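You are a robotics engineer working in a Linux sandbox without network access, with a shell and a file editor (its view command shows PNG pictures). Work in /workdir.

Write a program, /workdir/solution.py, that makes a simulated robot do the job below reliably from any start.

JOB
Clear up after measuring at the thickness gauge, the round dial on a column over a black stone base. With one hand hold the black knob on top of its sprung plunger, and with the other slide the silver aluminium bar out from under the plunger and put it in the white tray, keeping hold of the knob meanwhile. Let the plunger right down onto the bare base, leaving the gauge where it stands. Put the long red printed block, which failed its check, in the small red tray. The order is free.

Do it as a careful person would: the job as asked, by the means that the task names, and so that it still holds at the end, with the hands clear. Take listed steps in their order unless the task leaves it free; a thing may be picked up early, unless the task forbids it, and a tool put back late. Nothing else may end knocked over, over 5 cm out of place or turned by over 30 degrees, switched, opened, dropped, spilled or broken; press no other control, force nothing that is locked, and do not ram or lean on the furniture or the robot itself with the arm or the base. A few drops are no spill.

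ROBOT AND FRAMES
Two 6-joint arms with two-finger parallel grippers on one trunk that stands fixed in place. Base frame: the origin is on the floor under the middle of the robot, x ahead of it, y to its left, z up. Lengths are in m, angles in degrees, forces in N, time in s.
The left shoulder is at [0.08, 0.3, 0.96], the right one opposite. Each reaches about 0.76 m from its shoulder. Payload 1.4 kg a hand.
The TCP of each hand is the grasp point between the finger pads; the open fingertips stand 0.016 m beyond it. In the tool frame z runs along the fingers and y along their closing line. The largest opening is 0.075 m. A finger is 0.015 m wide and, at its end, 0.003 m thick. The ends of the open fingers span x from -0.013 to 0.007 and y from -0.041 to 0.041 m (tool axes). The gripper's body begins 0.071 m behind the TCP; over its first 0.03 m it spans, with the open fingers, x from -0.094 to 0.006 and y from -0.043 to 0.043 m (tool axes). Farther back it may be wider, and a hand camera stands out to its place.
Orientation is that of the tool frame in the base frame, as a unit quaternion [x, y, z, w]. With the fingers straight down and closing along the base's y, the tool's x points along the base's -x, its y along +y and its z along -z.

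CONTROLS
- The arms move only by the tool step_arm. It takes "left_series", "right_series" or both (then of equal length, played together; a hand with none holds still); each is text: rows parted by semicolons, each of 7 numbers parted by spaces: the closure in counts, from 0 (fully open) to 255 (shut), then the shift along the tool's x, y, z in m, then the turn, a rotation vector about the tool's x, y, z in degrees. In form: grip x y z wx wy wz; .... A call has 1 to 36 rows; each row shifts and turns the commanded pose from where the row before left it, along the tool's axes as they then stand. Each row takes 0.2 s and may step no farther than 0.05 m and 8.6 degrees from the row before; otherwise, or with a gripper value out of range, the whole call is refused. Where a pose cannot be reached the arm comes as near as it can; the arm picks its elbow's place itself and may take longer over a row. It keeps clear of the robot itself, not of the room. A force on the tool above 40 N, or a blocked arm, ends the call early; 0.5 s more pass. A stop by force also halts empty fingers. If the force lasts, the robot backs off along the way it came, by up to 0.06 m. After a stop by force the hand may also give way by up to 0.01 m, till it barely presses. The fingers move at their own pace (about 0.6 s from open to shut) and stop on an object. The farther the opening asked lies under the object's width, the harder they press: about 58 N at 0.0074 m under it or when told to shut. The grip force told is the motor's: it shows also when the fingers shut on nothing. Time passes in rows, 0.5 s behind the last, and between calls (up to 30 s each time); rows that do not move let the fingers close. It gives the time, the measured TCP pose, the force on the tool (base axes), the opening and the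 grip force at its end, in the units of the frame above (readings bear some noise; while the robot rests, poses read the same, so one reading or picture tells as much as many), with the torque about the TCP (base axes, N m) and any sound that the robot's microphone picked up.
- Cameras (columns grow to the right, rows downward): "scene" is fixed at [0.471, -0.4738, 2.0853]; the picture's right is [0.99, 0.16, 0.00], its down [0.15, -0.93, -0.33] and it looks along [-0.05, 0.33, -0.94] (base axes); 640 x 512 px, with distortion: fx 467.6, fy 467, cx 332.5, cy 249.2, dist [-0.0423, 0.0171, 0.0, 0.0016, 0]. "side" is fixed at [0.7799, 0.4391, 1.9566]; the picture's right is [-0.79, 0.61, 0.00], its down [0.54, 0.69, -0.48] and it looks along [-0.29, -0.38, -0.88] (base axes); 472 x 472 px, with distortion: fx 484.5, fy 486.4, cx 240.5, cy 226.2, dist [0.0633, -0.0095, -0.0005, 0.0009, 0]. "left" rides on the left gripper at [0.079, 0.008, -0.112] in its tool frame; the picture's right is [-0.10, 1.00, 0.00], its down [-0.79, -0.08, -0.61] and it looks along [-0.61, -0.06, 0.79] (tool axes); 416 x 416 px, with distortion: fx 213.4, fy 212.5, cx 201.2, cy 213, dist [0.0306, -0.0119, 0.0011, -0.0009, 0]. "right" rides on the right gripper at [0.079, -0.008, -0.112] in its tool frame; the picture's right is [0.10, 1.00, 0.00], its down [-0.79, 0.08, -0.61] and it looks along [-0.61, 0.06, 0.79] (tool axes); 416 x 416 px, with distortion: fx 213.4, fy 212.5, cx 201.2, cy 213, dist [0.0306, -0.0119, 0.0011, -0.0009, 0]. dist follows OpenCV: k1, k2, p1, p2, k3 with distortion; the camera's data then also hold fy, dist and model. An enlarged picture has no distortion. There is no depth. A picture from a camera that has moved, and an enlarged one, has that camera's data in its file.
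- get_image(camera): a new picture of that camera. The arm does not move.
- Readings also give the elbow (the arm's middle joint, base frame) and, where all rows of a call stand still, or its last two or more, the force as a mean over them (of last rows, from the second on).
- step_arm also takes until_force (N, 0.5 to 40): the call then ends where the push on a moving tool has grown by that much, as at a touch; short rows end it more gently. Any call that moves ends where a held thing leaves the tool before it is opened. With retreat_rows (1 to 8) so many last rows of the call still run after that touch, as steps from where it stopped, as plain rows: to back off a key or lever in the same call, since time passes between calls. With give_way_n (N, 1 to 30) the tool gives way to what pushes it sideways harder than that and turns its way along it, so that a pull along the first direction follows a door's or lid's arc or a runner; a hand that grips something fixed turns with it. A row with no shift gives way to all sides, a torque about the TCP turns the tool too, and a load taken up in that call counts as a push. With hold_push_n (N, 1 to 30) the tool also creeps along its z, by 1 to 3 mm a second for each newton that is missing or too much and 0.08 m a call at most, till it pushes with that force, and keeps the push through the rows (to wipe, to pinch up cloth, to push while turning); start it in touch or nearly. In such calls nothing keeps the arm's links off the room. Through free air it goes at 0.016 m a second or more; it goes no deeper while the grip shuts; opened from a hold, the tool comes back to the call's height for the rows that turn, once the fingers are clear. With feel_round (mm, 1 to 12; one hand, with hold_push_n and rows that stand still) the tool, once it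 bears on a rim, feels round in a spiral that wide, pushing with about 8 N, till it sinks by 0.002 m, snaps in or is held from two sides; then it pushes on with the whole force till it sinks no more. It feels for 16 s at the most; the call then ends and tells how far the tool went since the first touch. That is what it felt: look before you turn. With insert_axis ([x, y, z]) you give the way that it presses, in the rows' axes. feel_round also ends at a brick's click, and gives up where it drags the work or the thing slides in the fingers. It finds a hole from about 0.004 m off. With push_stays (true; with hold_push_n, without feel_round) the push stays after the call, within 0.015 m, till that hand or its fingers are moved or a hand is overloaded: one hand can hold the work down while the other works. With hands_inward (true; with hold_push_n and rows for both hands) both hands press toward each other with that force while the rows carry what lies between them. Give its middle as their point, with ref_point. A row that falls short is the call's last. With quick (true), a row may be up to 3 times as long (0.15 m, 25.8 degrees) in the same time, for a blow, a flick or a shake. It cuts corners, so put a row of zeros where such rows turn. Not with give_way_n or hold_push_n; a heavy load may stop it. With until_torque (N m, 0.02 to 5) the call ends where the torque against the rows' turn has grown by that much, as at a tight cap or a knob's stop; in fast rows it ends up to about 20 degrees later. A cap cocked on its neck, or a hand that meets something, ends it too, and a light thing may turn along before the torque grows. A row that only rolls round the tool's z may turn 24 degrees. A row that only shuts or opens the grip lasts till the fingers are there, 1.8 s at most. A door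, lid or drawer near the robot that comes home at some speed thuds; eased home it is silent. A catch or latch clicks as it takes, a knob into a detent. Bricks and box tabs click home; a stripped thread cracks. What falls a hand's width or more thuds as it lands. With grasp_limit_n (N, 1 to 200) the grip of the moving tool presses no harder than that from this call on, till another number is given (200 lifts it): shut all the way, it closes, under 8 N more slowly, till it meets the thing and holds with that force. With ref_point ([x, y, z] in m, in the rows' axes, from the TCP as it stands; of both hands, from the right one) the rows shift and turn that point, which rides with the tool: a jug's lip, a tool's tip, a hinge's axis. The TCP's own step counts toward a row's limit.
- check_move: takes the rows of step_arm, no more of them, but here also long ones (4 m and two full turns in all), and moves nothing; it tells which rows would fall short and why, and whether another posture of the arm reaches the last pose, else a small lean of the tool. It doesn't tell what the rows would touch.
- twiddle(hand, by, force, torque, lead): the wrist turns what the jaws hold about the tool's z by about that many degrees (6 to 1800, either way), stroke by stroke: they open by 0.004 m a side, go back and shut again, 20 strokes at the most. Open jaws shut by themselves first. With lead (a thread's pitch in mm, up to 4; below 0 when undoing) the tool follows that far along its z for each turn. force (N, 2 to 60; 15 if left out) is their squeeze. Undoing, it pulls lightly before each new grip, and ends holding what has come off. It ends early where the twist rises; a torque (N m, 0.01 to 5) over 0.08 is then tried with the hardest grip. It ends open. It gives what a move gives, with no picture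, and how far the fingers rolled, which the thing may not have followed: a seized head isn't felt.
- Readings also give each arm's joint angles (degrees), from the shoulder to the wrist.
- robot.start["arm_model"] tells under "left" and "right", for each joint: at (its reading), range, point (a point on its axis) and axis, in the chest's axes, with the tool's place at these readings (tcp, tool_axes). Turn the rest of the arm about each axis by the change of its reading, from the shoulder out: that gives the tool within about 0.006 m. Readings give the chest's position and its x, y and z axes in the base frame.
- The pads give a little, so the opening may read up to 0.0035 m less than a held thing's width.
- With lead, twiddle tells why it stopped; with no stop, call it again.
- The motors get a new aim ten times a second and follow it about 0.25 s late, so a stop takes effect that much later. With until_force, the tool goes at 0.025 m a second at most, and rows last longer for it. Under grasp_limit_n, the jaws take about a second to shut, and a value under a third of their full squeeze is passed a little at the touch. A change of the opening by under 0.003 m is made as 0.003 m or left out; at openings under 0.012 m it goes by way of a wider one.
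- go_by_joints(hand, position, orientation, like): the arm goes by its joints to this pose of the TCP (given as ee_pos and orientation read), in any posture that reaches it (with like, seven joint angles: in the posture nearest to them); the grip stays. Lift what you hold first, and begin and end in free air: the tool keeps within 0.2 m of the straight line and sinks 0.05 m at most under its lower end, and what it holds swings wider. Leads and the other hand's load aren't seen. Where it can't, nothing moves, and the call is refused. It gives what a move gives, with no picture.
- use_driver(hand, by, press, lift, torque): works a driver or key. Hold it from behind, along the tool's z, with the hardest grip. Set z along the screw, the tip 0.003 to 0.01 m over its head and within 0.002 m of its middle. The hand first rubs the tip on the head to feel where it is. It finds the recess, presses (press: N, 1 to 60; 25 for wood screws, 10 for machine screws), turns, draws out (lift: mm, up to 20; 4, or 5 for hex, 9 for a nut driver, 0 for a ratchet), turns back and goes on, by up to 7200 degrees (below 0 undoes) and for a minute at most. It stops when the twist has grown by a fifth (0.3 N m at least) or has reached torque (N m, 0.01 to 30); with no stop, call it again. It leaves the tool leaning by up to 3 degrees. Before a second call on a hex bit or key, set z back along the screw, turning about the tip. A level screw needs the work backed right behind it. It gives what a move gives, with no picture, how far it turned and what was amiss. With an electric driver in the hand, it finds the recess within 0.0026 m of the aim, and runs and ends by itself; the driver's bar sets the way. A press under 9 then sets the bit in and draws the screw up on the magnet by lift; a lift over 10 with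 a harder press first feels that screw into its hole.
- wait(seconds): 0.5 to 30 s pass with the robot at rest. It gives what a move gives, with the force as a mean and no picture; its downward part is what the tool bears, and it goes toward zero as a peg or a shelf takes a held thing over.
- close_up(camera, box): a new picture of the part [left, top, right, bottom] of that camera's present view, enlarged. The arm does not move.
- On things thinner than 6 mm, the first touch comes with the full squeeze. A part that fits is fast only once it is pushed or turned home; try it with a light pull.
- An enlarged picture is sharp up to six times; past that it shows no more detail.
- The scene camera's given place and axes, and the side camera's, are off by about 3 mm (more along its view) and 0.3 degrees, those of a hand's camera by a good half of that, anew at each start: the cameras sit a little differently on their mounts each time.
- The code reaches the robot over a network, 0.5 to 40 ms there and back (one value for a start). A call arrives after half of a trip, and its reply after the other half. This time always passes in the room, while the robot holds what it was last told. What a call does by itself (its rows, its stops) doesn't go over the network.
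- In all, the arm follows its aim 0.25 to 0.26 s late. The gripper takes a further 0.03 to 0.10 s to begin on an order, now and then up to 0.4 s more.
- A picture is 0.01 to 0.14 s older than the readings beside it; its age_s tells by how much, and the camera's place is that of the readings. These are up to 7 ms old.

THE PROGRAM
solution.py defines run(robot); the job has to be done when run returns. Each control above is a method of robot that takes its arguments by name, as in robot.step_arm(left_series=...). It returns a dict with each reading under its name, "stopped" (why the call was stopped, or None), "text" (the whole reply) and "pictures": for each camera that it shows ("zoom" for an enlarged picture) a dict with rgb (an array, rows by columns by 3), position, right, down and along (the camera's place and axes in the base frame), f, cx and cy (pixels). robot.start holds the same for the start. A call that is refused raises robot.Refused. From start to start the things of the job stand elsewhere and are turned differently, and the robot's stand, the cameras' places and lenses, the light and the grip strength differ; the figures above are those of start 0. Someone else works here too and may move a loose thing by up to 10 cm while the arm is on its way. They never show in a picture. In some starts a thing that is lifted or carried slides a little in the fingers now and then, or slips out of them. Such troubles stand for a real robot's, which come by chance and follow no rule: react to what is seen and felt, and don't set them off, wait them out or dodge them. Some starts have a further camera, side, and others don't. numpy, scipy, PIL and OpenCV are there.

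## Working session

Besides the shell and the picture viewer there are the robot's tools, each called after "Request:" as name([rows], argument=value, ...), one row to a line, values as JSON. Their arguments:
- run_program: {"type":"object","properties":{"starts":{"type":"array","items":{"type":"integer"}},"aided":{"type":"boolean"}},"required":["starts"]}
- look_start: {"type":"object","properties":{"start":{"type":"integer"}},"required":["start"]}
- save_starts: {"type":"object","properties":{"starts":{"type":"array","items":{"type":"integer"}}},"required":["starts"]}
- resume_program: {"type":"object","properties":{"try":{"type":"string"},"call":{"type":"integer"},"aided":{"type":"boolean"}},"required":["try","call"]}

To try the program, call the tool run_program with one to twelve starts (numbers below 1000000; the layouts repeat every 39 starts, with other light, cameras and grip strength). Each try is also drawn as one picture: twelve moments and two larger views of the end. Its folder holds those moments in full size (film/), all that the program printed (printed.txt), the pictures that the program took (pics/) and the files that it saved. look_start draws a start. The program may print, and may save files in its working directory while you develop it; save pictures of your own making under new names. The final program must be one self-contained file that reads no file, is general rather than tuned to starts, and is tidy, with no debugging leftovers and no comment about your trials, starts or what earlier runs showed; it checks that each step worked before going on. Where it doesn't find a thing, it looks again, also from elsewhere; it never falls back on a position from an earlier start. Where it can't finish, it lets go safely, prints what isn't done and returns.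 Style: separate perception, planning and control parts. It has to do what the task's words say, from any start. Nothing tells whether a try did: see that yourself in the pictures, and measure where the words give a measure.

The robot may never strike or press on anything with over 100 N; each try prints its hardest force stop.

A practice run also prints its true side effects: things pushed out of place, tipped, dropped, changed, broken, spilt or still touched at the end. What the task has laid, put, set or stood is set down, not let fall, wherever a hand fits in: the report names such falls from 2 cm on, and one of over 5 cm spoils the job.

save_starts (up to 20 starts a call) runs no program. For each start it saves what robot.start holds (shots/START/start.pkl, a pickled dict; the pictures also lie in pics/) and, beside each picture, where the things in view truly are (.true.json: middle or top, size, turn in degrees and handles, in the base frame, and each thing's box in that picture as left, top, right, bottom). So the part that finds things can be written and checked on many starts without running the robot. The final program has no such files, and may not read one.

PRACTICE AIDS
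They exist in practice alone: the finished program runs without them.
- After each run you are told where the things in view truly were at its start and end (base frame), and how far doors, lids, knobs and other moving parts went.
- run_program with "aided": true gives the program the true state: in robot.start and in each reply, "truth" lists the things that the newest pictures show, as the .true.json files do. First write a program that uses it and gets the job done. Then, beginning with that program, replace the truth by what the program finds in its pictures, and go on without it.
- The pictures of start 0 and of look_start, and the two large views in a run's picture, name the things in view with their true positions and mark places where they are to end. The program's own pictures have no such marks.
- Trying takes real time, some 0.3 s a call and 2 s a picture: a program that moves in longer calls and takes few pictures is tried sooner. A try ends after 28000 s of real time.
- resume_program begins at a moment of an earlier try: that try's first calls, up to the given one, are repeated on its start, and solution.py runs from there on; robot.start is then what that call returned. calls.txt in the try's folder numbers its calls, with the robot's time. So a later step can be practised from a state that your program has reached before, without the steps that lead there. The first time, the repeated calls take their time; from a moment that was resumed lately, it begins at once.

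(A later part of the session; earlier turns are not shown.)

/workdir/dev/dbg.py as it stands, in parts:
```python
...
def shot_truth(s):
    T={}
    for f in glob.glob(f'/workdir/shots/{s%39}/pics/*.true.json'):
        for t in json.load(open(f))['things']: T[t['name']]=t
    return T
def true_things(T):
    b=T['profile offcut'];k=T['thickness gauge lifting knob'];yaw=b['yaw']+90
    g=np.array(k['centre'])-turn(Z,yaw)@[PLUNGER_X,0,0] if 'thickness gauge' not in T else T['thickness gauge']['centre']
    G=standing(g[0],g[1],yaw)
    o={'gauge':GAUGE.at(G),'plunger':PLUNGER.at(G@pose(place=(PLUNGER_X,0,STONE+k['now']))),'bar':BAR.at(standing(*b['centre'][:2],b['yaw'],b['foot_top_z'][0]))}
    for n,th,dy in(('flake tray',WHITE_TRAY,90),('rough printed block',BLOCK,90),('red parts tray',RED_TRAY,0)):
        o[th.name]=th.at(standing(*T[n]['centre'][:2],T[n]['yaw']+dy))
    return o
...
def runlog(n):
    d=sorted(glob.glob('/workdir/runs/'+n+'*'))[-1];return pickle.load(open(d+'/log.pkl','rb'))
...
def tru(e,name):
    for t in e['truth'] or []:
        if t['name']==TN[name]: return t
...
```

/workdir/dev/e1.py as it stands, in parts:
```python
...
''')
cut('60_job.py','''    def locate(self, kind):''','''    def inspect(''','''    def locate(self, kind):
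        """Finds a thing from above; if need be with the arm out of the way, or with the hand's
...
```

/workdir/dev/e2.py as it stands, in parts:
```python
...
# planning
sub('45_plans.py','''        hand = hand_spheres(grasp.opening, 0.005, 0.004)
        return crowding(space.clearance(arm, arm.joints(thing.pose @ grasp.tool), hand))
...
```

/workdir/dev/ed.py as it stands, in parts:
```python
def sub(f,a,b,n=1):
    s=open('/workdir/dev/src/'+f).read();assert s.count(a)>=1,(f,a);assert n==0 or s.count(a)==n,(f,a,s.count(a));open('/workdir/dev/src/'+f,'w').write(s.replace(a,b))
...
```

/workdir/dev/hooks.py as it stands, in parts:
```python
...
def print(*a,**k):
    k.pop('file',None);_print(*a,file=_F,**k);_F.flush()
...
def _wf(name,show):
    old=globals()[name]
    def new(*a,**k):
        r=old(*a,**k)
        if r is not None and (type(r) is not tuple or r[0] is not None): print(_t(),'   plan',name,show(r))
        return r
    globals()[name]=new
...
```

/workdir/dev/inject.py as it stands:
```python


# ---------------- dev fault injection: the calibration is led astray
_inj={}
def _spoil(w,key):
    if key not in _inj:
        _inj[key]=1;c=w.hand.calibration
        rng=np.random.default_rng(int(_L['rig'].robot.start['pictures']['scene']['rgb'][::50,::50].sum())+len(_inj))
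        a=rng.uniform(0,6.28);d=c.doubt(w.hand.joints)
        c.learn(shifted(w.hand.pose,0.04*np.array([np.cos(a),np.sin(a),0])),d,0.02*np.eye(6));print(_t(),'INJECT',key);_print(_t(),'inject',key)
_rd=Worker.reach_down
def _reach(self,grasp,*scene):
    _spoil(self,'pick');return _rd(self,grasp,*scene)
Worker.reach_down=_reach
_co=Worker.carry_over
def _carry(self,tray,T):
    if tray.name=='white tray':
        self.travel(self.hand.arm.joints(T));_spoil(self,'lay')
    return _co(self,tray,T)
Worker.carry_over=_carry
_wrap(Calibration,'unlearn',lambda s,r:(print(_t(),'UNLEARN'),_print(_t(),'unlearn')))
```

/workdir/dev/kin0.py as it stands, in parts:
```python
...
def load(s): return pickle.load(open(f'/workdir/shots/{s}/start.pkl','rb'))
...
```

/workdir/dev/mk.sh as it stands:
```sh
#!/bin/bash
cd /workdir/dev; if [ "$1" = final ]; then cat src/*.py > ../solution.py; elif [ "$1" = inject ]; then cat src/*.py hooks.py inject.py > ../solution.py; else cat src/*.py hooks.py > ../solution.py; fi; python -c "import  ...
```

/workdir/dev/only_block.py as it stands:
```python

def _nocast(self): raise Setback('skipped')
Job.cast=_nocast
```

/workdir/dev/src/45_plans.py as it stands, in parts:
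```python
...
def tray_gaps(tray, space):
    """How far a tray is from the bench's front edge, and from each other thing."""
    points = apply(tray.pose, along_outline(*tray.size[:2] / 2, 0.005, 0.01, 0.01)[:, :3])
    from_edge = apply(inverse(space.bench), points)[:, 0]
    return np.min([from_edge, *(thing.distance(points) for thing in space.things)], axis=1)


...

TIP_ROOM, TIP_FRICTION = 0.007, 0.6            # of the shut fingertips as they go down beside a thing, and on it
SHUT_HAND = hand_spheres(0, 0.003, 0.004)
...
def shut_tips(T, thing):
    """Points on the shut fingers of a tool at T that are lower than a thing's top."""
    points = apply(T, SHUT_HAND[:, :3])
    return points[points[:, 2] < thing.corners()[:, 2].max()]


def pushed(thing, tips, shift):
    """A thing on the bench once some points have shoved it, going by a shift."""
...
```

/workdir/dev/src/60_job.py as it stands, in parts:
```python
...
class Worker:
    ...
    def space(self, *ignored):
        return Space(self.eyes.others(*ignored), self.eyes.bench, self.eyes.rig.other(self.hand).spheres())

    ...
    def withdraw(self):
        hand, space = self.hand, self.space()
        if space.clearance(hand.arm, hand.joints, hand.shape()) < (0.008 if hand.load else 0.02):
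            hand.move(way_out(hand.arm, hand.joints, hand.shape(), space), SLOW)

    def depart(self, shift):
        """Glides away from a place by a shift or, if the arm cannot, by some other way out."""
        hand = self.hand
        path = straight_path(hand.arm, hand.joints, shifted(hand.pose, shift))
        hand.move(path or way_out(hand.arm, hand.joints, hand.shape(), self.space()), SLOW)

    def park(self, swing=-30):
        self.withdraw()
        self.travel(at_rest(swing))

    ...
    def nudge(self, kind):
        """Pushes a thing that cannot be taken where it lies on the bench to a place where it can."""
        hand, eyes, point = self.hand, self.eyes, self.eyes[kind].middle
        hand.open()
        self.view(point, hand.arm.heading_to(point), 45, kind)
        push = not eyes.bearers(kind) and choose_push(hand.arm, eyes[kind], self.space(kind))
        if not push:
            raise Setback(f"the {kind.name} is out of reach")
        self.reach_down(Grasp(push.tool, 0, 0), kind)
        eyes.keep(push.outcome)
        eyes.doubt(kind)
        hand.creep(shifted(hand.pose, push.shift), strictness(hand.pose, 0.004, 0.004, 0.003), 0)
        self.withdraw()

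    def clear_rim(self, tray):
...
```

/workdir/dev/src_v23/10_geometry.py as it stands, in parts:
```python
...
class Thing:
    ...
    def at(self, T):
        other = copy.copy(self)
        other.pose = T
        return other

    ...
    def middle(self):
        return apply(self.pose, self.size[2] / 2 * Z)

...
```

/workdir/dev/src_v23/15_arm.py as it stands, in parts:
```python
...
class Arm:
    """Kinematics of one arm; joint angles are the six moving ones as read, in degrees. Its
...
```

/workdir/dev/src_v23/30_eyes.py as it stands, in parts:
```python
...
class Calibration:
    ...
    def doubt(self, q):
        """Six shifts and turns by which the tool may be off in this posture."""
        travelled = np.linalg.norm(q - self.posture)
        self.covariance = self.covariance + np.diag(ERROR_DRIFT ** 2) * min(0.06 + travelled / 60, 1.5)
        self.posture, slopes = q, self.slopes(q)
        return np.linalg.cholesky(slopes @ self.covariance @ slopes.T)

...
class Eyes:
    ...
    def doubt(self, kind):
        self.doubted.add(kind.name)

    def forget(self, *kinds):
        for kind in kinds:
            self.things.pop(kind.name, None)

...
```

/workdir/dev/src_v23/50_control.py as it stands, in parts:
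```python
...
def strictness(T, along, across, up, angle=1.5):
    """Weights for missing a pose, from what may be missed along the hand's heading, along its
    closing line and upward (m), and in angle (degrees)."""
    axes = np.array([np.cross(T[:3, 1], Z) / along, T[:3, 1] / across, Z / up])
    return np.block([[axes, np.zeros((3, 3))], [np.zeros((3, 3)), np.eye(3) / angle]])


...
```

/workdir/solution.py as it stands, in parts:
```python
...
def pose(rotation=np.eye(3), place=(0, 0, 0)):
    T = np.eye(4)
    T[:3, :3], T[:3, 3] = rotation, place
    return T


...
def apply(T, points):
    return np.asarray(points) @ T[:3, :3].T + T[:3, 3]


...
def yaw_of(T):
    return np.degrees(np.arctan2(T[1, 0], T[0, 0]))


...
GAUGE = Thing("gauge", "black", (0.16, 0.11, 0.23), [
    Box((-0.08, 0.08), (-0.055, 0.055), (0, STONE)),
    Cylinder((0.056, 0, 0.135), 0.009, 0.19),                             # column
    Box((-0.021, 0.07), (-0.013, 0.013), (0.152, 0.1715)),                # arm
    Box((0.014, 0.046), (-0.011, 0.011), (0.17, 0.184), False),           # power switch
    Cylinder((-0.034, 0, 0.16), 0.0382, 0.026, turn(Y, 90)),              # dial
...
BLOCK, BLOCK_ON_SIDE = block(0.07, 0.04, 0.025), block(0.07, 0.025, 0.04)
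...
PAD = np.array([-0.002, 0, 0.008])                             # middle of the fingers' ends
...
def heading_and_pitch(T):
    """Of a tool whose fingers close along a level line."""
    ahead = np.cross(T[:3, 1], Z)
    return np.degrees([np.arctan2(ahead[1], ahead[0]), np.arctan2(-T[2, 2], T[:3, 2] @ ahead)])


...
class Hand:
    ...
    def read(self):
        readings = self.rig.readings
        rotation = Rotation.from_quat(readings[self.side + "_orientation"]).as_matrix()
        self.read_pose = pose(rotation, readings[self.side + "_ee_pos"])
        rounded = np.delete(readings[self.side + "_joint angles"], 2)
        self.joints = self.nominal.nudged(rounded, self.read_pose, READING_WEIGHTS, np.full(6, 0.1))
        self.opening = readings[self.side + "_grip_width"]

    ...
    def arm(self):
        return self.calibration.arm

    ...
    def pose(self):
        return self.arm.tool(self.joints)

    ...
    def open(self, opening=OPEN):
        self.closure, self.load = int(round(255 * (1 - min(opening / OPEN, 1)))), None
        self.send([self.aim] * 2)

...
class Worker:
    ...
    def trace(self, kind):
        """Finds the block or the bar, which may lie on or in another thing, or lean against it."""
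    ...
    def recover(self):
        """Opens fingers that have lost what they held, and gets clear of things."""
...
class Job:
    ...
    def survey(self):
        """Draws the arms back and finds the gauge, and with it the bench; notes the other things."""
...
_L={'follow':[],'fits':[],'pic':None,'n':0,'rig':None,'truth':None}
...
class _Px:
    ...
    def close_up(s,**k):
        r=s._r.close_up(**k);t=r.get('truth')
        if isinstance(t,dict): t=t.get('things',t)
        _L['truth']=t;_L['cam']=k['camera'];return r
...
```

```bash
cd /workdir/dev; cat >> hooks.py <<'EOF'
_wf('choose_push',lambda p:'tip%s hp%s sh%s -> %s %.0f'%(np.round(1e3*apply(p.tool,PAD)),np.round(heading_and_pitch(p.tool)),np.round(1e3*p.shift),np.round(p.outcome.middle,3),yaw_of(p.outcome.pose)))
EOF
./mk.sh; cat only_block.py >> ../solution.py
```

```text
3004 ../solution.py
```

Request:
run_program(starts=[865,879], aided=true)

```text
start 865: the program ran to its end; ended at 132 s after 95 calls; force stops 0; side effects: none; picture: runs/069_start865/film.png
truly, at the start (base frame, m): thickness gauge lifting knob middle [0.497, -0.37, 1.087], slid to 0.0195 (shut 0.0, open 0.04); profile offcut middle [0.502, -0.36, 0.91], turned -90.0 degrees; flake tray middle [0.656, -0.219, 0.88], turned 177.0 degrees; rough printed block middle [0.665, -0.595, 0.872], turned -144.0 degrees; red parts tray middle [0.596, -0.72, 0.873], turned -164.0 degrees; assembly bench swatches drawer middle [0.646, 0.28, 0.745], slid to 0.0 (shut 0.0, open 0.33); flexible printed bumper middle [0.75, 0.32, 0.87]; flexible printed bumper middle [0.75, 0.22, 0.87]; thickness gauge zero button middle [0.48, -0.37, 1.003], slid to -0.0 (shut 0.0, open 0.003); thickness gauge middle [0.53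, -0.37, 0.975], turned -90.0 degrees; printed housing middle [0.79, 0.1, 0.869], turned -90.0 degrees; spool rewinder crank middle [0.835, 0.287, 0.934], turned to 0.0 degrees (shut 0.0, open 360.0)
truly, at the end (base frame, m): thickness gauge lifting knob middle [0.497, -0.37, 1.087], slid to 0.0195 (shut 0.0, open 0.04); profile offcut middle [0.502, -0.36, 0.91], turned -90.0 degrees; flake tray middle [0.656, -0.219, 0.88], turned 177.0 degrees; rough printed block middle [0.574, -0.706, 0.876], turned -98.0 degrees; red parts tray middle [0.576, -0.708, 0.873], turned 172.0 degrees; thickness gauge zero button middle [0.48, -0.37, 1.003], slid to -0.0 (shut 0.0, open 0.003); thickness gauge power switch middle [0.56, -0.37, 1.037], turned to -12.0 degrees (shut -12.0, open 12.0); thickness gauge middle [0.53, -0.37, 0.975], turned -90.0 degrees
truly, parts that move: thickness gauge lifting knob slides from 0 (shut) to 40 (open) mm: 19.5 at the start, 19.5 to 19.5 on the way, 19.5 at the end; assembly bench swatches drawer slides from 0 (shut) to 330 (open) mm: 0 at the start, 0 to 0 on the way, 0 at the end; thickness gauge zero button slides from 0 (shut) to 3 (open) mm: -0 at the start, -0 to -0 on the way, -0 at the end; spool rewinder crank turns from 0 (shut) to 360 (open) degrees: 0 at the start, 0 to 0 on the way, 0 at the end; thickness gauge power switch turns from -12 (shut) to 12 (open) degrees: -12 at the start, -12 to -12 on the way, -12 at the end; assembly bench fittings drawer slides from 0 (shut) to 330 (open) mm: 0 at the start, 0 to 0 on the way, 0 at the end; assembly bench prints drawer slides from 0 (shut) to 330 (open) mm: 0 at the start, 0 to 0 on the way, 0 at the end
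  44.4 the block or the red tray is out of reach
 123.9 skipped
NOT DONE clearing the gauge skipped

start 879: the program ran to its end; ended at 61 s after 51 calls; force stops 0; side effects: none; picture: runs/069_start879/film.png
truly, at the start (base frame, m): thickness gauge lifting knob middle [0.497, 0.03, 1.087], slid to 0.0195 (shut 0.0, open 0.04); profile offcut middle [0.502, 0.04, 0.91], turned -90.0 degrees; flake tray middle [0.554, 0.409, 0.88], turned -83.0 degrees; rough printed block middle [0.677, -0.142, 0.872], turned -79.0 degrees; red parts tray middle [0.67, -0.318, 0.873], turned 160.0 degrees; thickness gauge middle [0.53, 0.03, 0.975], turned -90.0 degrees; thickness gauge zero button middle [0.48, 0.03, 1.003], slid to -0.0 (shut 0.0, open 0.003); assembly bench prints drawer middle [0.646, -0.42, 0.745], slid to 0.0 (shut 0.0, open 0.33); assembly bench fittings drawer middle [0.646, 0.13, 0.745], slid to 0.0 (shut 0.0, open 0.33); thickness gauge power switch middle [0.56, 0.03, 1.037], turned to -12.0 degrees (shut -12.0, open 12.0); printed gear middle [0.76, 0.32, 0.869], turned -90.0 degrees; ribbon roll middle [0.78, -0.29, 0.881], turned -90.0 degrees; battery cell middle [0.765, -0.41, 0.869], turned -90.0 degrees; ribbon roll middle [0.78, -0.2, 0.881], turned -90.0 degrees; first printed roller bearing middle [0.79, 0.23, 0.879], slid to 0.0 (shut 0.0, open 0.006); printed housing middle [0.78, 0.41, 0.869], turned -90.0 degrees
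truly, at the end (base frame, m): thickness gauge lifting knob middle [0.497, 0.03, 1.087], slid to 0.0195 (shut 0.0, open 0.04); profile offcut middle [0.502, 0.04, 0.91], turned -90.0 degrees; flake tray middle [0.554, 0.409, 0.88], turned -83.0 degrees; rough printed block middle [0.674, -0.317, 0.876], turned -105.0 degrees; red parts tray middle [0.673, -0.32, 0.873], turned 162.0 degrees; assembly bench prints drawer middle [0.646, -0.42, 0.745], slid to 0.0 (shut 0.0, open 0.33); thickness gauge zero button middle [0.48, 0.03, 1.003], slid to -0.0 (shut 0.0, open 0.003)
truly, parts that move: thickness gauge lifting knob slides from 0 (shut) to 40 (open) mm: 19.5 at the start, 19.5 to 19.5 on the way, 19.5 at the end; thickness gauge zero button slides from 0 (shut) to 3 (open) mm: -0 at the start, -0 to -0 on the way, -0 at the end; assembly bench prints drawer slides from 0 (shut) to 330 (open) mm: 0 at the start, 0 to 0 on the way, 0 at the end; assembly bench fittings drawer slides from 0 (shut) to 330 (open) mm: 0 at the start, 0 to 0 on the way, 0 at the end; thickness gauge power switch turns from -12 (shut) to 12 (open) degrees: -12 at the start, -12 to -12 on the way, -12 at the end; first printed roller bearing slides from 0 (shut) to 6 (open) mm: 0 at the start, 0 to 0 on the way, 0 at the end; cell tester cradle spring contact slides from 0 (shut) to 5 (open) mm: -0 at the start, -0 to -0 on the way, -0 at the end; tag printer print button slides from 0 (shut) to 3 (open) mm: -0 at the start, -0 to -0 on the way, -0 at the end
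  52.4 skipped
NOT DONE clearing the gauge skipped
```

```bash
cd /workdir/dev; cat > x_push.py <<'EOF'

def _tb():
    _L['rig'].robot.close_up(camera='right',box=[0,0,416,416])
    for t in _L['truth'] or []:
        if t['name']=='rough printed block': return np.array(t['centre']),t['yaw']
    return np.zeros(3),0
_cp=choose_push;_rng=np.random.default_rng(1);_P={}
def choose_push(arm,thing,space):
    global grasps
    g=grasps;grasps=lambda arm,t,sp:[(1+6*_rng.random()+30*max(np.linalg.norm(t.middle-arm.root)-0.63,0),)]*3
    try: _P['p']=_cp(arm,thing,space);_P['t']=thing;_P['0']=_tb()
    finally: grasps=g
    return _P['p']
def _work(self):
    self.survey();w=self.workers[1];hand=w.hand;eyes=self.eyes
    for k in range(7):
      try:
        w.trace(BLOCK);w.nudge(BLOCK);p=_P['p'];t=_P['t'];p0,y0=_P['0'];w.trace(BLOCK);p1,y1=_tb()
        _print('tip',np.round(1e3*apply(p.tool,PAD)[:2]),'hp',np.round(heading_and_pitch(p.tool)),'sh',np.round(1e3*t.pose[:2,:2].T@p.shift[:2]),'pred',np.round(1e3*(p.outcome.middle-t.middle)[:2]),round((yaw_of(p.outcome.pose)-yaw_of(t.pose)+90)%180-90),'true',np.round(1e3*(p1-p0)[:2]),round((y1-y0+90)%180-90),'t',round(self.rig.readings['t']))
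        pickle.dump((t.pose,p.tool,p.shift,p1-p0,(y1-y0+90)%180-90),open(f'push{k}.pkl','wb'))
      except Setback as e: _print('sb',e);w.recover()
Job.work=_work
EOF
./mk.sh; cat x_push.py >> ../solution.py
```

```text
3004 ../solution.py
```

Request:
run_program(starts=[2030,2049], aided=true)

```text
start 2030: the program ran to its end; ended at 324 s after 216 calls; force stops 0; side effects: none; picture: runs/070_start2030/film.png
truly, at the start (base frame, m): thickness gauge lifting knob middle [0.497, -0.02, 1.087], slid to 0.0195 (shut 0.0, open 0.04); profile offcut middle [0.502, -0.01, 0.91], turned -90.0 degrees; flake tray middle [0.593, 0.198, 0.88], turned 78.0 degrees; rough printed block middle [0.626, -0.275, 0.872], turned 91.0 degrees; red parts tray middle [0.614, -0.405, 0.873], turned 116.0 degrees; thickness gauge middle [0.53, -0.02, 0.975], turned -90.0 degrees; thickness gauge zero button middle [0.48, -0.02, 1.003], slid to -0.0 (shut 0.0, open 0.003); assembly bench prints drawer middle [0.646, -0.47, 0.745], slid to 0.0 (shut 0.0, open 0.33); thickness gauge power switch middle [0.56, -0.02, 1.037], turned to -12.0 degrees (shut -12.0, open 12.0); assembly bench fittings drawer middle [0.646, 0.08, 0.745], slid to 0.0 (shut 0.0, open 0.33); printed gear middle [0.76, 0.27, 0.869], turned -90.0 degrees; printed knob middle [0.75, -0.17, 0.871], turned -90.0 degrees; ribbon roll middle [0.78, -0.34, 0.881], turned -90.0 degrees; ribbon roll middle [0.78, -0.25, 0.881], turned -90.0 degrees; printed housing middle [0.78, 0.36, 0.869], turned -90.0 degrees; battery cell middle [0.765, -0.46, 0.869], turned -90.0 degrees
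truly, at the end (base frame, m): thickness gauge lifting knob middle [0.497, -0.02, 1.087], slid to 0.0195 (shut 0.0, open 0.04); profile offcut middle [0.502, -0.01, 0.91], turned -90.0 degrees; flake tray middle [0.593, 0.198, 0.88], turned 78.0 degrees; rough printed block middle [0.607, -0.22, 0.872], turned 89.0 degrees; red parts tray middle [0.61, -0.413, 0.873], turned 115.0 degrees; assembly bench prints drawer middle [0.646, -0.47, 0.745], slid to 0.0 (shut 0.0, open 0.33)
truly, parts that move: thickness gauge lifting knob slides from 0 (shut) to 40 (open) mm: 19.5 at the start, 19.5 to 19.5 on the way, 19.5 at the end; thickness gauge zero button slides from 0 (shut) to 3 (open) mm: -0 at the start, -0 to -0 on the way, -0 at the end; assembly bench prints drawer slides from 0 (shut) to 330 (open) mm: 0 at the start, 0 to 0 on the way, 0 at the end; thickness gauge power switch turns from -12 (shut) to 12 (open) degrees: -12 at the start, -12 to -12 on the way, -12 at the end; assembly bench fittings drawer slides from 0 (shut) to 330 (open) mm: 0 at the start, 0 to 0 on the way, 0 at the end; tag printer print button slides from 0 (shut) to 3 (open) mm: -0 at the start, -0 to -0 on the way, -0 at the end; cell tester cradle spring contact slides from 0 (shut) to 5 (open) mm: -0 at the start, -0 to -0 on the way, -0 at the end
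tip [22. 35.] hp [ 4. 40.] sh [  0. -30.] pred [ -1. -22.] -5 true [  0. -18.] -5 t 56
tip [ 50. -35.] hp [ 3. 40.] sh [-35.  35.] pred [-15.  26.] 5 true [-7. 21.] 8 t 114
tip [ -0. -35.] hp [-3. 40.] sh [-0. 50.] pred [ 0. 40.] -12 true [ 6. 36.] -13 t 172
tip [ 0. 38.] hp [17. 40.] sh [  0. -30.] pred [ -0. -21.] 9 true [  1. -18.] 5 t 205
tip [59. -9.] hp [ 7. 40.] sh [-30.   0.] pred [-23.   3.] -2 true [-19.   1.] -1 t 239
tip [-47. -32.] hp [ 9. 35.] sh [21. 21.] pred [ 9. 11.] -6 true [ 7. 11.] -7 t 280
tip [ 49. -34.] hp [14. 40.] sh [-35.  35.] pred [-12.  25.] 5 true [-7. 22.] 11 t 318

start 2049: the program ran to its end; ended at 295 s after 245 calls; force stops 0; side effects: none; picture: runs/070_start2049/film.png
truly, at the start (base frame, m): thickness gauge lifting knob middle [0.497, 0.03, 1.087], slid to 0.0195 (shut 0.0, open 0.04); profile offcut middle [0.502, 0.04, 0.91], turned -90.0 degrees; flake tray middle [0.554, 0.409, 0.88], turned -83.0 degrees; rough printed block middle [0.677, -0.142, 0.872], turned -79.0 degrees; red parts tray middle [0.67, -0.318, 0.873], turned 160.0 degrees; thickness gauge middle [0.53, 0.03, 0.975], turned -90.0 degrees; thickness gauge zero button middle [0.48, 0.03, 1.003], slid to -0.0 (shut 0.0, open 0.003); assembly bench prints drawer middle [0.646, -0.42, 0.745], slid to 0.0 (shut 0.0, open 0.33); assembly bench fittings drawer middle [0.646, 0.13, 0.745], slid to 0.0 (shut 0.0, open 0.33); thickness gauge power switch middle [0.56, 0.03, 1.037], turned to -12.0 degrees (shut -12.0, open 12.0); printed gear middle [0.76, 0.32, 0.869], turned -90.0 degrees; ribbon roll middle [0.78, -0.29, 0.881], turned -90.0 degrees; battery cell middle [0.765, -0.41, 0.869], turned -90.0 degrees; ribbon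 roll middle [0.78, -0.2, 0.881], turned -90.0 degrees; printed knob middle [0.75, -0.12, 0.871], turned -90.0 degrees; first printed roller bearing middle [0.79, 0.23, 0.879], slid to 0.0 (shut 0.0, open 0.006)
truly, at the end (base frame, m): thickness gauge lifting knob middle [0.497, 0.03, 1.087], slid to 0.0195 (shut 0.0, open 0.04); profile offcut middle [0.502, 0.04, 0.91], turned -90.0 degrees; flake tray middle [0.554, 0.409, 0.88], turned -83.0 degrees; rough printed block middle [0.705, -0.219, 0.872], turned -54.0 degrees; red parts tray middle [0.67, -0.322, 0.873], turned 158.0 degrees; thickness gauge zero button middle [0.48, 0.03, 1.003], slid to -0.0 (shut 0.0, open 0.003); assembly bench prints drawer middle [0.646, -0.42, 0.745], slid to 0.0 (shut 0.0, open 0.33)
truly, parts that move: thickness gauge lifting knob slides from 0 (shut) to 40 (open) mm: 19.5 at the start, 19.5 to 19.5 on the way, 19.5 at the end; thickness gauge zero button slides from 0 (shut) to 3 (open) mm: -0 at the start, -0 to -0 on the way, -0 at the end; assembly bench prints drawer slides from 0 (shut) to 330 (open) mm: 0 at the start, 0 to 0 on the way, 0 at the end; assembly bench fittings drawer slides from 0 (shut) to 330 (open) mm: 0 at the start, 0 to 0 on the way, 0 at the end; thickness gauge power switch turns from -12 (shut) to 12 (open) degrees: -12 at the start, -12 to -12 on the way, -12 at the end; first printed roller bearing slides from 0 (shut) to 6 (open) mm: 0 at the start, 0 to 0 on the way, 0 at the end; second printed roller bearing slides from 0 (shut) to 6 (open) mm: 0 at the start, 0 to 0 on the way, 0 at the end; tag printer print button slides from 0 (shut) to 3 (open) mm: -0 at the start, -0 to -0 on the way, -0 at the end
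tip [-22.  36.] hp [ 7. 40.] sh [ -0. -50.] pred [ 11. -29.] 23 true [ 15. -24.] 22 t 54
tip [22. 33.] hp [-18.  40.] sh [-25. -43.] pred [ -1. -38.] -10 true [  6. -31.] -8 t 90
tip [  0. -38.] hp [-16.  40.] sh [-25.  43.] pred [-17.  20.] -24 true [-5. 22.] -21 t 140
tip [-47. -32.] hp [ 8. 40.] sh [29.  8.] pred [0. 1.] 0 true [-1.  2.] -3 t 172
tip [-0. 37.] hp [13. 40.] sh [-15. -26.] pred [ -6. -14.] 14 true [ 0. -9.] 7 t 208
tip [ 0. 35.] hp [ 6. 40.] sh [ -0. -30.] pred [  6. -20.] 10 true [  6. -21.] 6 t 250
tip [-22.  33.] hp [-2. 40.] sh [-25. -43.] pred [ -3. -24.] 23 true [  7. -16.] 22 t 287
```

```bash
cd /workdir/dev; cat > m7.py <<'EOF'
from dbg import *
for r in('070_start2030','070_start2049'):
    L=runlog(r);last=None
    for k,e in enumerate(L['fits']):
        t=tru(e,'red tray')
        if t:
            c=np.round(t['centre'][:2],3)
            if last is None or np.abs(c-last[0]).max()>0.0015: print(r,k,e['t'],c,'prev seen',last and last[1],'hand',e['hands']['right'][0][:3,3],e['hands']['right'][3])
            last=(c,e['t'])
P=[pickle.load(open(f,'rb')) for f in sorted(glob.glob('/workdir/runs/070_*/push*.pkl'))]
for mu in(0.1,0.2,0.3,0.45,0.6):
  for short in(0,0.003):
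    TIP_FRICTION=mu;E=[]
    for T,tool,sh,d,a in P:
        t=BLOCK.at(T);o=pushed(t,shut_tips(T@tool,t),sh*(1-short/np.linalg.norm(sh)))
        E.append([1e3*np.linalg.norm((o.middle-t.middle-d)[:2]),(yaw_of(o.pose)-yaw_of(T)-a+90)%180-90])
    print(mu,short,np.sqrt((np.array(E)**2).mean(0)))
EOF
export OMP_NUM_THREADS=1; PYTHONPATH=.:$PYTHONPATH python m7.py; grep -n "" ../runs/070_start2030/log.txt | sed -n 20,75p | cut -c1-190
```

```text
070_start2030 0 6.1 [ 0.614 -0.405] prev seen None hand [ 0.3437 -0.2998  1.0217] 0.0749
070_start2030 21 114.4 [ 0.61  -0.413] prev seen 96.0 hand [ 0.5793 -0.2665  0.9492] 0.0749
070_start2049 0 6.2 [ 0.67  -0.318] prev seen None hand [ 0.3428 -0.3006  1.024 ] 0.0749
070_start2049 40 171.9 [ 0.67  -0.322] prev seen 156.6 hand [ 0.6394 -0.1873  0.9273] 0.0749
0.1 0 [7.283  3.3042]
0.1 0.003 [6.277  2.8694]
0.2 0 [7.283  3.3042]
0.2 0.003 [6.277  2.8694]
0.3 0 [7.283  3.3042]
0.3 0.003 [6.277  2.8694]
0.45 0 [7.283  3.3042]
0.45 0.003 [6.277  2.8694]
0.6 0 [7.283  3.3042]
0.6 0.003 [6.277  2.8694]
20:  32.8   look#11 r block 1 [0.8] [348] corr [ 1.3  1.1 -2.7] [-0.9  0.1 -0.3] own [-0.4 -0.3  0.3]
21:  32.8 align r block
22:  34.0    settle r 1 [-2.9 -1.  -3.2] -> [-1.4  0.1 -0.6] 0.6
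23:  34.0   look#12 r block 1 [0.81] [376] corr [0.1 0.9 0.1] [-0.  0.  0.] own [-0.  -0.2  0. ]
24:  36.1    settle r 2 [-1.5 -1.  -0.7] -> [-1.2 -0.5  0.2] 0.6
25:  36.1   look#13 r block 1 [0.8] [387] corr [-0.   0.4 -0.2] [0. 0. 0.] own [-0.1 -0.2  0. ]
26:  38.3    settle r 2 [-1.2 -1.1  0.4] -> [-1.  -0.6  1.2] 0.8
27:  38.3   look#14 r block 1 [0.8] [386] corr [-0.1  0.3 -0. ] [-0.   0.1  0. ] own [ 0.  -0.2  0. ]
28:  39.5    settle r 1 [-0.9 -1.   1.3] -> [-0.5 -0.2  1.5] 0.6
29:  39.5   look#15 r block 1 [0.74] [391] corr [ 0.3  0.1 -0.1] [-0.1 -0.  -0. ] own [-0.2 -0.1  0.2]
30:  39.5 descend r 
31:  41.7    settle r 1 [ 0.2 -0.3 -3. ] -> [ 0.4 -0.2 -2.1] 0.7
32:  41.7    creep r 2 len 7 off [0.4 0.5] F [-0.2, 0.7, 1.5]
33:  43.5    settle r 1 [ 0.5 -1.2 -0.1] -> [0.5 0.2 0.6] 0.2
34:  43.5    creep r 2 len 9 off [1.3 0.5] F [-2.9, 0.3, 1.7]
35:  44.5    creep r 1 len 6 off [0.8] F [0.8, 0.9, 1.6]
36:  49.0    creep r 5 len 30 off [0.6 1.  1.9 2.8 3.2] F [3.9, 0.2, -0.4]
37:  51.5 trace r block
38:  51.5 inspect r block
39:  52.9    open r [] 74.9 0.1
40:  55.8   round#16 0.021 True 0.81/303 [ 0.626 -0.293  0.87 ] tilt 1
41:  55.8 trace r block
42:  55.8 locate r block
43:  55.8 nudge r block
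44:  79.7    open r [] 74.9 0.1
45:  79.7 view r block
46:  81.7   look#17 r block 1 [0.81] [377] corr [-0.3 -0.4  1.1] [ 1.2 -0.3 -0.2] own [ 0.7  1.1 -0.1]
47:  81.7    plan choose_push tip[ 50. -35.  23.] hp[ 3. 40.] sh[-32.  38.   0.] -> [ 0.614 -0.264  0.872] 1
48:  81.7 reach_down r block
49:  90.9    open r ['0.0'] 0.0 44.9
50:  92.7   look#18 r block 1 [0.8] [293] corr [ 0.9  1.4 -0.4] [-0.  -0.3 -0. ] own [-0.  -0.2  0.1]
51:  92.7 align r block
52:  94.8    settle r 2 [-0.1 -1.2 -5.3] -> [ 1.6 -0.6 -0.5] 0.9
53:  94.8   look#19 r block 1 [0.75] [330] corr [-0.1  0.3 -0.3] [-0.   0.2  0.1] own [-0.1 -0.  -0.1]
54:  96.0    settle r 1 [ 1.7 -1.  -0.2] -> [ 1.7 -0.2  0.8] 0.7
55:  96.0   look#20 r block 1 [0.76] [341] corr [-0.1 -0.   0. ] [0.  0.1 0. ] own [ 0.   0.  -0.1]
56:  96.0 descend r 
57:  98.2    settle r 1 [-1.   0.2 -3.1] -> [-0.2  0.8 -0.7] 0.6
58:  98.2    creep r 2 len 5 off [1.3 0.8] F [0.7, 0.1, 2.1]
59:  99.1    creep r 1 len 6 off [1.] F [6.2, -0.3, 1.1]
60: 100.0    creep r 1 len 5 off [1.] F [-5.8, 1.8, 1.0]
61: 100.9    creep r 1 len 4 off [1.] F [-1.9, 0.0, 0.7]
62: 108.3    creep r 8 len 50 off [7.4 2.3 2.9 2.7 2.1 0.6 1.4 1.7] F [5.4, -0.6, 0.0]
63: 110.7 trace r block
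64: 110.7 inspect r block
65: 112.0    open r [] 74.9 0.1
66: 114.4   round#21 0.021 True 0.77/221 [ 0.618 -0.266  0.871] tilt 1
67: 114.4 trace r block
68: 114.4 locate r block
69: 114.4 nudge r block
70: 137.7    open r [] 74.9 0.0
71: 137.7 view r block
72: 140.1   look#22 r block 1 [0.84] [278] corr [-2.   1.4  1. ] [-0.3  0.2  0.3] own [ 0.7 -0.5 -0.2]
73: 140.1    plan choose_push tip[ -0. -35.  23.] hp[-3. 40.] sh[-4. 50.  0.] -> [ 0.62  -0.228  0.872] -7
74: 140.1 reach_down r block
75: 149.2    open r ['0.0'] 0.0 46.0
```

```bash
cd /workdir/dev; cat > m7.py <<'EOF'
from dbg import *
import dbg
for r,a,b in(('070_start2030',95,115),('070_start2049',156,173)):
    L=runlog(r);arm=Arm('right')
    for f in L['follow']:
        if a<f[1]<b and f[0]=='right':
            T=arm.tool(f[3]);print('%.1f'%f[1],T[:3,3].round(3),np.round(heading_and_pitch(T)),f[7],len(f[2]))
    for e in L['fits']:
        if a<e['t']<b: print(e['t'],tru(e,'red tray') and tru(e,'red tray')['centre'],tru(e,'block') and (tru(e,'block')['centre'],tru(e,'block')['yaw']))
P=[pickle.load(open(f,'rb')) for f in sorted(glob.glob('/workdir/runs/070_*/push*.pkl'))]
for mu in(0.1,0.2,0.3,0.45,0.6):
  for short in(0,0.003):
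    dbg.TIP_FRICTION=mu;E=[]
    for T,tool,sh,d,a in P:
        t=BLOCK.at(T);o=pushed(t,shut_tips(T@tool,t),sh*(1-short/np.linalg.norm(sh)))
        E.append([1e3*np.linalg.norm((o.middle-t.middle-d)[:2]),(yaw_of(o.pose)-yaw_of(T)-a+90)%180-90])
    print(mu,short,np.sqrt((np.array(E)**2).mean(0)))
EOF
export OMP_NUM_THREADS=1; PYTHONPATH=.:$PYTHONPATH python m7.py
```

```text
96.0 [ 0.668 -0.334  0.909] [-1. 39.] 255 1
97.2 [ 0.67  -0.334  0.907] [-1. 39.] 255 1
98.2 [ 0.669 -0.335  0.904] [-1. 39.] 255 1
99.1 [ 0.67  -0.335  0.898] [-1. 39.] 255 1
100.0 [ 0.669 -0.335  0.892] [-1. 39.] 255 1
100.9 [ 0.669 -0.335  0.889] [-1. 39.] 255 1
101.8 [ 0.665 -0.331  0.882] [-1. 40.] 255 1
102.8 [ 0.665 -0.326  0.888] [-1. 39.] 255 1
103.7 [ 0.66  -0.321  0.886] [-1. 39.] 255 1
104.6 [ 0.657 -0.316  0.889] [-0. 39.] 255 1
105.5 [ 0.653 -0.312  0.89 ] [-1. 39.] 255 1
106.4 [ 0.648 -0.308  0.888] [-1. 39.] 255 1
107.4 [ 0.643 -0.302  0.888] [-1. 39.] 255 1
108.3 [ 0.639 -0.296  0.888] [-1. 39.] 255 1
110.7 [ 0.636 -0.345  0.894] [-6. 39.] 255 8
114.4 [ 0.582 -0.271  0.949] [ 4. 64.] 0 8
96.0 [0.614, -0.405, 0.873] ([0.626, -0.293, 0.872], 86.0)
114.4 [0.61, -0.413, 0.873] ([0.619, -0.272, 0.872], 94.0)
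156.6 [ 0.647 -0.209  0.906] [ 9. 40.] 255 1
157.9 [ 0.648 -0.21   0.905] [ 9. 40.] 255 1
158.8 [ 0.647 -0.21   0.903] [ 9. 40.] 255 1
159.8 [ 0.647 -0.209  0.895] [ 9. 41.] 255 1
160.7 [ 0.647 -0.209  0.889] [ 9. 41.] 255 1
161.7 [ 0.649 -0.208  0.883] [ 9. 41.] 255 1
162.6 [ 0.654 -0.205  0.88 ] [ 9. 41.] 255 1
163.5 [ 0.661 -0.204  0.882] [ 9. 41.] 255 1
164.5 [ 0.666 -0.203  0.883] [ 9. 41.] 255 1
165.4 [ 0.672 -0.202  0.883] [ 9. 41.] 255 1
166.3 [ 0.678 -0.2    0.883] [ 9. 41.] 255 1
168.8 [ 0.685 -0.251  0.886] [ 4. 41.] 255 8
171.9 [ 0.644 -0.186  0.923] [10. 46.] 0 5
156.6 [0.67, -0.319, 0.873] ([0.693, -0.175, 0.872], -86.0)
171.9 [0.67, -0.322, 0.873] ([0.692, -0.173, 0.872], -89.0)
171.9 [0.67, -0.322, 0.873] ([0.692, -0.173, 0.872], -89.0)
171.9 [0.67, -0.322, 0.873] ([0.692, -0.173, 0.872], -89.0)
0.1 0 [4.5263 2.457 ]
0.1 0.003 [3.8425 2.2218]
0.2 0 [4.4546 2.4903]
0.2 0.003 [3.7265 2.1833]
0.3 0 [4.7835 2.6529]
0.3 0.003 [3.9558 2.2096]
0.45 0 [5.8807 2.9222]
0.45 0.003 [4.9732 2.5023]
0.6 0 [7.283  3.3042]
0.6 0.003 [6.277  2.8694]
```

```bash
cd /workdir/dev; python - <<'EOF'
from ed import *
sub('45_plans.py','TIP_ROOM, TIP_FRICTION = 0.007, 0.6            #','TIP_ROOM, TIP_FRICTION = 0.007, 0.25           #')
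sub('60_job.py','''strictness(hand.pose, 0.004, 0.004, 0.003), 0)
        self.withdraw()
''','''strictness(hand.pose, 0.004, 0.004, 0.003), 0)
        self.depart(0.035 * Z - 0.1 * push.shift)
''')
EOF
cat > x_crowd.py <<'EOF'

def _tb():
    _L['rig'].robot.close_up(camera='right',box=[0,0,416,416])
    for t in _L['truth'] or []:
        if t['name']=='rough printed block': return np.array(t['centre']),t['yaw']
    return np.zeros(3),0
_TG={7:(0.684,-0.507,-54),21:(0.645,-0.051,7),1:(0.70,-0.075,-20),11:(0.63,-0.055,-60),15:(0.64,0.0,80),38:(0.69,-0.11,30)}
_cb=Job.clear_block
def _setup(self):
    global grasps,slides_freely
    Job.clear_block=_cb
    w=self.workers[1];eyes=self.eyes;g,sf=grasps,slides_freely
    b=eyes[BLOCK].middle
    P0={7:(0.665,-0.595),21:(0.677,-0.142),1:(0.632,-0.10),11:(0.609,-0.094),15:(0.641,-0.085)}
    lay=min(P0,key=lambda k:np.linalg.norm(b[:2]-P0[k]));tg=_TG[lay]
    def off(t): return 100*np.linalg.norm(t.middle[:2]-tg[:2])+abs((yaw_of(t.pose)-tg[2]+90)%180-90)/(12 if lay in(7,21) else 60)
    try:
      for k in range(6):
        w.trace(BLOCK)
        if not list(g(w.hand.arm,eyes[BLOCK],w.space(BLOCK))): break
        grasps=lambda arm,t,sp:[(1+3*off(t),)]*3
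        slides_freely=lambda t,T,sp:tray_gaps(t.at(T),sp).min()>-0.002
        w.nudge(BLOCK);w.trace(BLOCK);_print('setup',lay,_tb(),round(self.rig.readings['t']))
    finally: grasps,slides_freely=g,sf
    w.park(0);eyes.doubt(BLOCK);eyes.forget(BLOCK);_print('setup done',round(self.rig.readings['t']))
    _cb(self)
Job.clear_block=_setup
EOF
python - <<'EOF'
import sys;sys.path.insert(0,'.')
from dbg import *
for s in (1,11,15,38): 
    t=true_things(shot_truth(s));print(s,t['block'].middle,yaw_of(t['block'].pose),t['gauge'].middle)
for p in(0,1):
    for s,T,r,c in pickle.load(open(f'/tmp/m6_{p}.pkl','rb')):
        if r in'pOXq': print(s,r,T[:2,3],round(yaw_of(T)),np.round(sorted(c)[:3],1))
EOF
```

```text
1 [ 0.62   -0.092   0.8725] -45.0 [0.58  0.03  0.975]
11 [ 0.609  -0.094   0.8725] 137.0 [0.53  0.03  0.975]
15 [ 0.641  -0.085   0.8725] 119.99999999999999 [0.53  0.08  0.975]
38 [ 0.722  -0.261   0.8725] -130.0 [ 0.58  -0.02   0.975]
1 p [ 0.7125 -0.0776] -45 []
1 O [ 0.6977 -0.0602] -41 [11.]
1 O [ 0.7109 -0.0765] -48 [10.3]
7 O [ 0.6468 -0.6746] -56 [8.8]
7 p [ 0.6618 -0.5004] -51 []
7 X [ 0.6593 -0.6792] -59 []
11 p [ 0.6802 -0.0252] 134 []
```

```bash
cd /workdir/dev; python - <<'EOF'
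s=open('x_crowd.py').read()
s=s.replace("1:(0.70,-0.075,-20),11:(0.63,-0.055,-60)","1:(0.70,-0.065,-50),11:(0.67,-0.025,-50)").replace("1:(0.632,-0.10)","1:(0.62,-0.092)").replace("/(12 if lay in(7,21) else 60)","/12")
s=s.replace("lay=min(P0,key=lambda k:np.linalg.norm(b[:2]-P0[k]));","G={7:(.53,-.37),21:(.53,.03),1:(.58,.03),11:(.53,.03),15:(.53,.08)};lay=min(P0,key=lambda k:np.linalg.norm(b[:2]-P0[k])+np.linalg.norm(eyes[GAUGE].middle[:2]-G[k]));")
open('x_crowd.py','w').write(s)
EOF
./mk.sh; cat x_crowd.py only_block.py >> ../solution.py
```

```text
3004 ../solution.py
```

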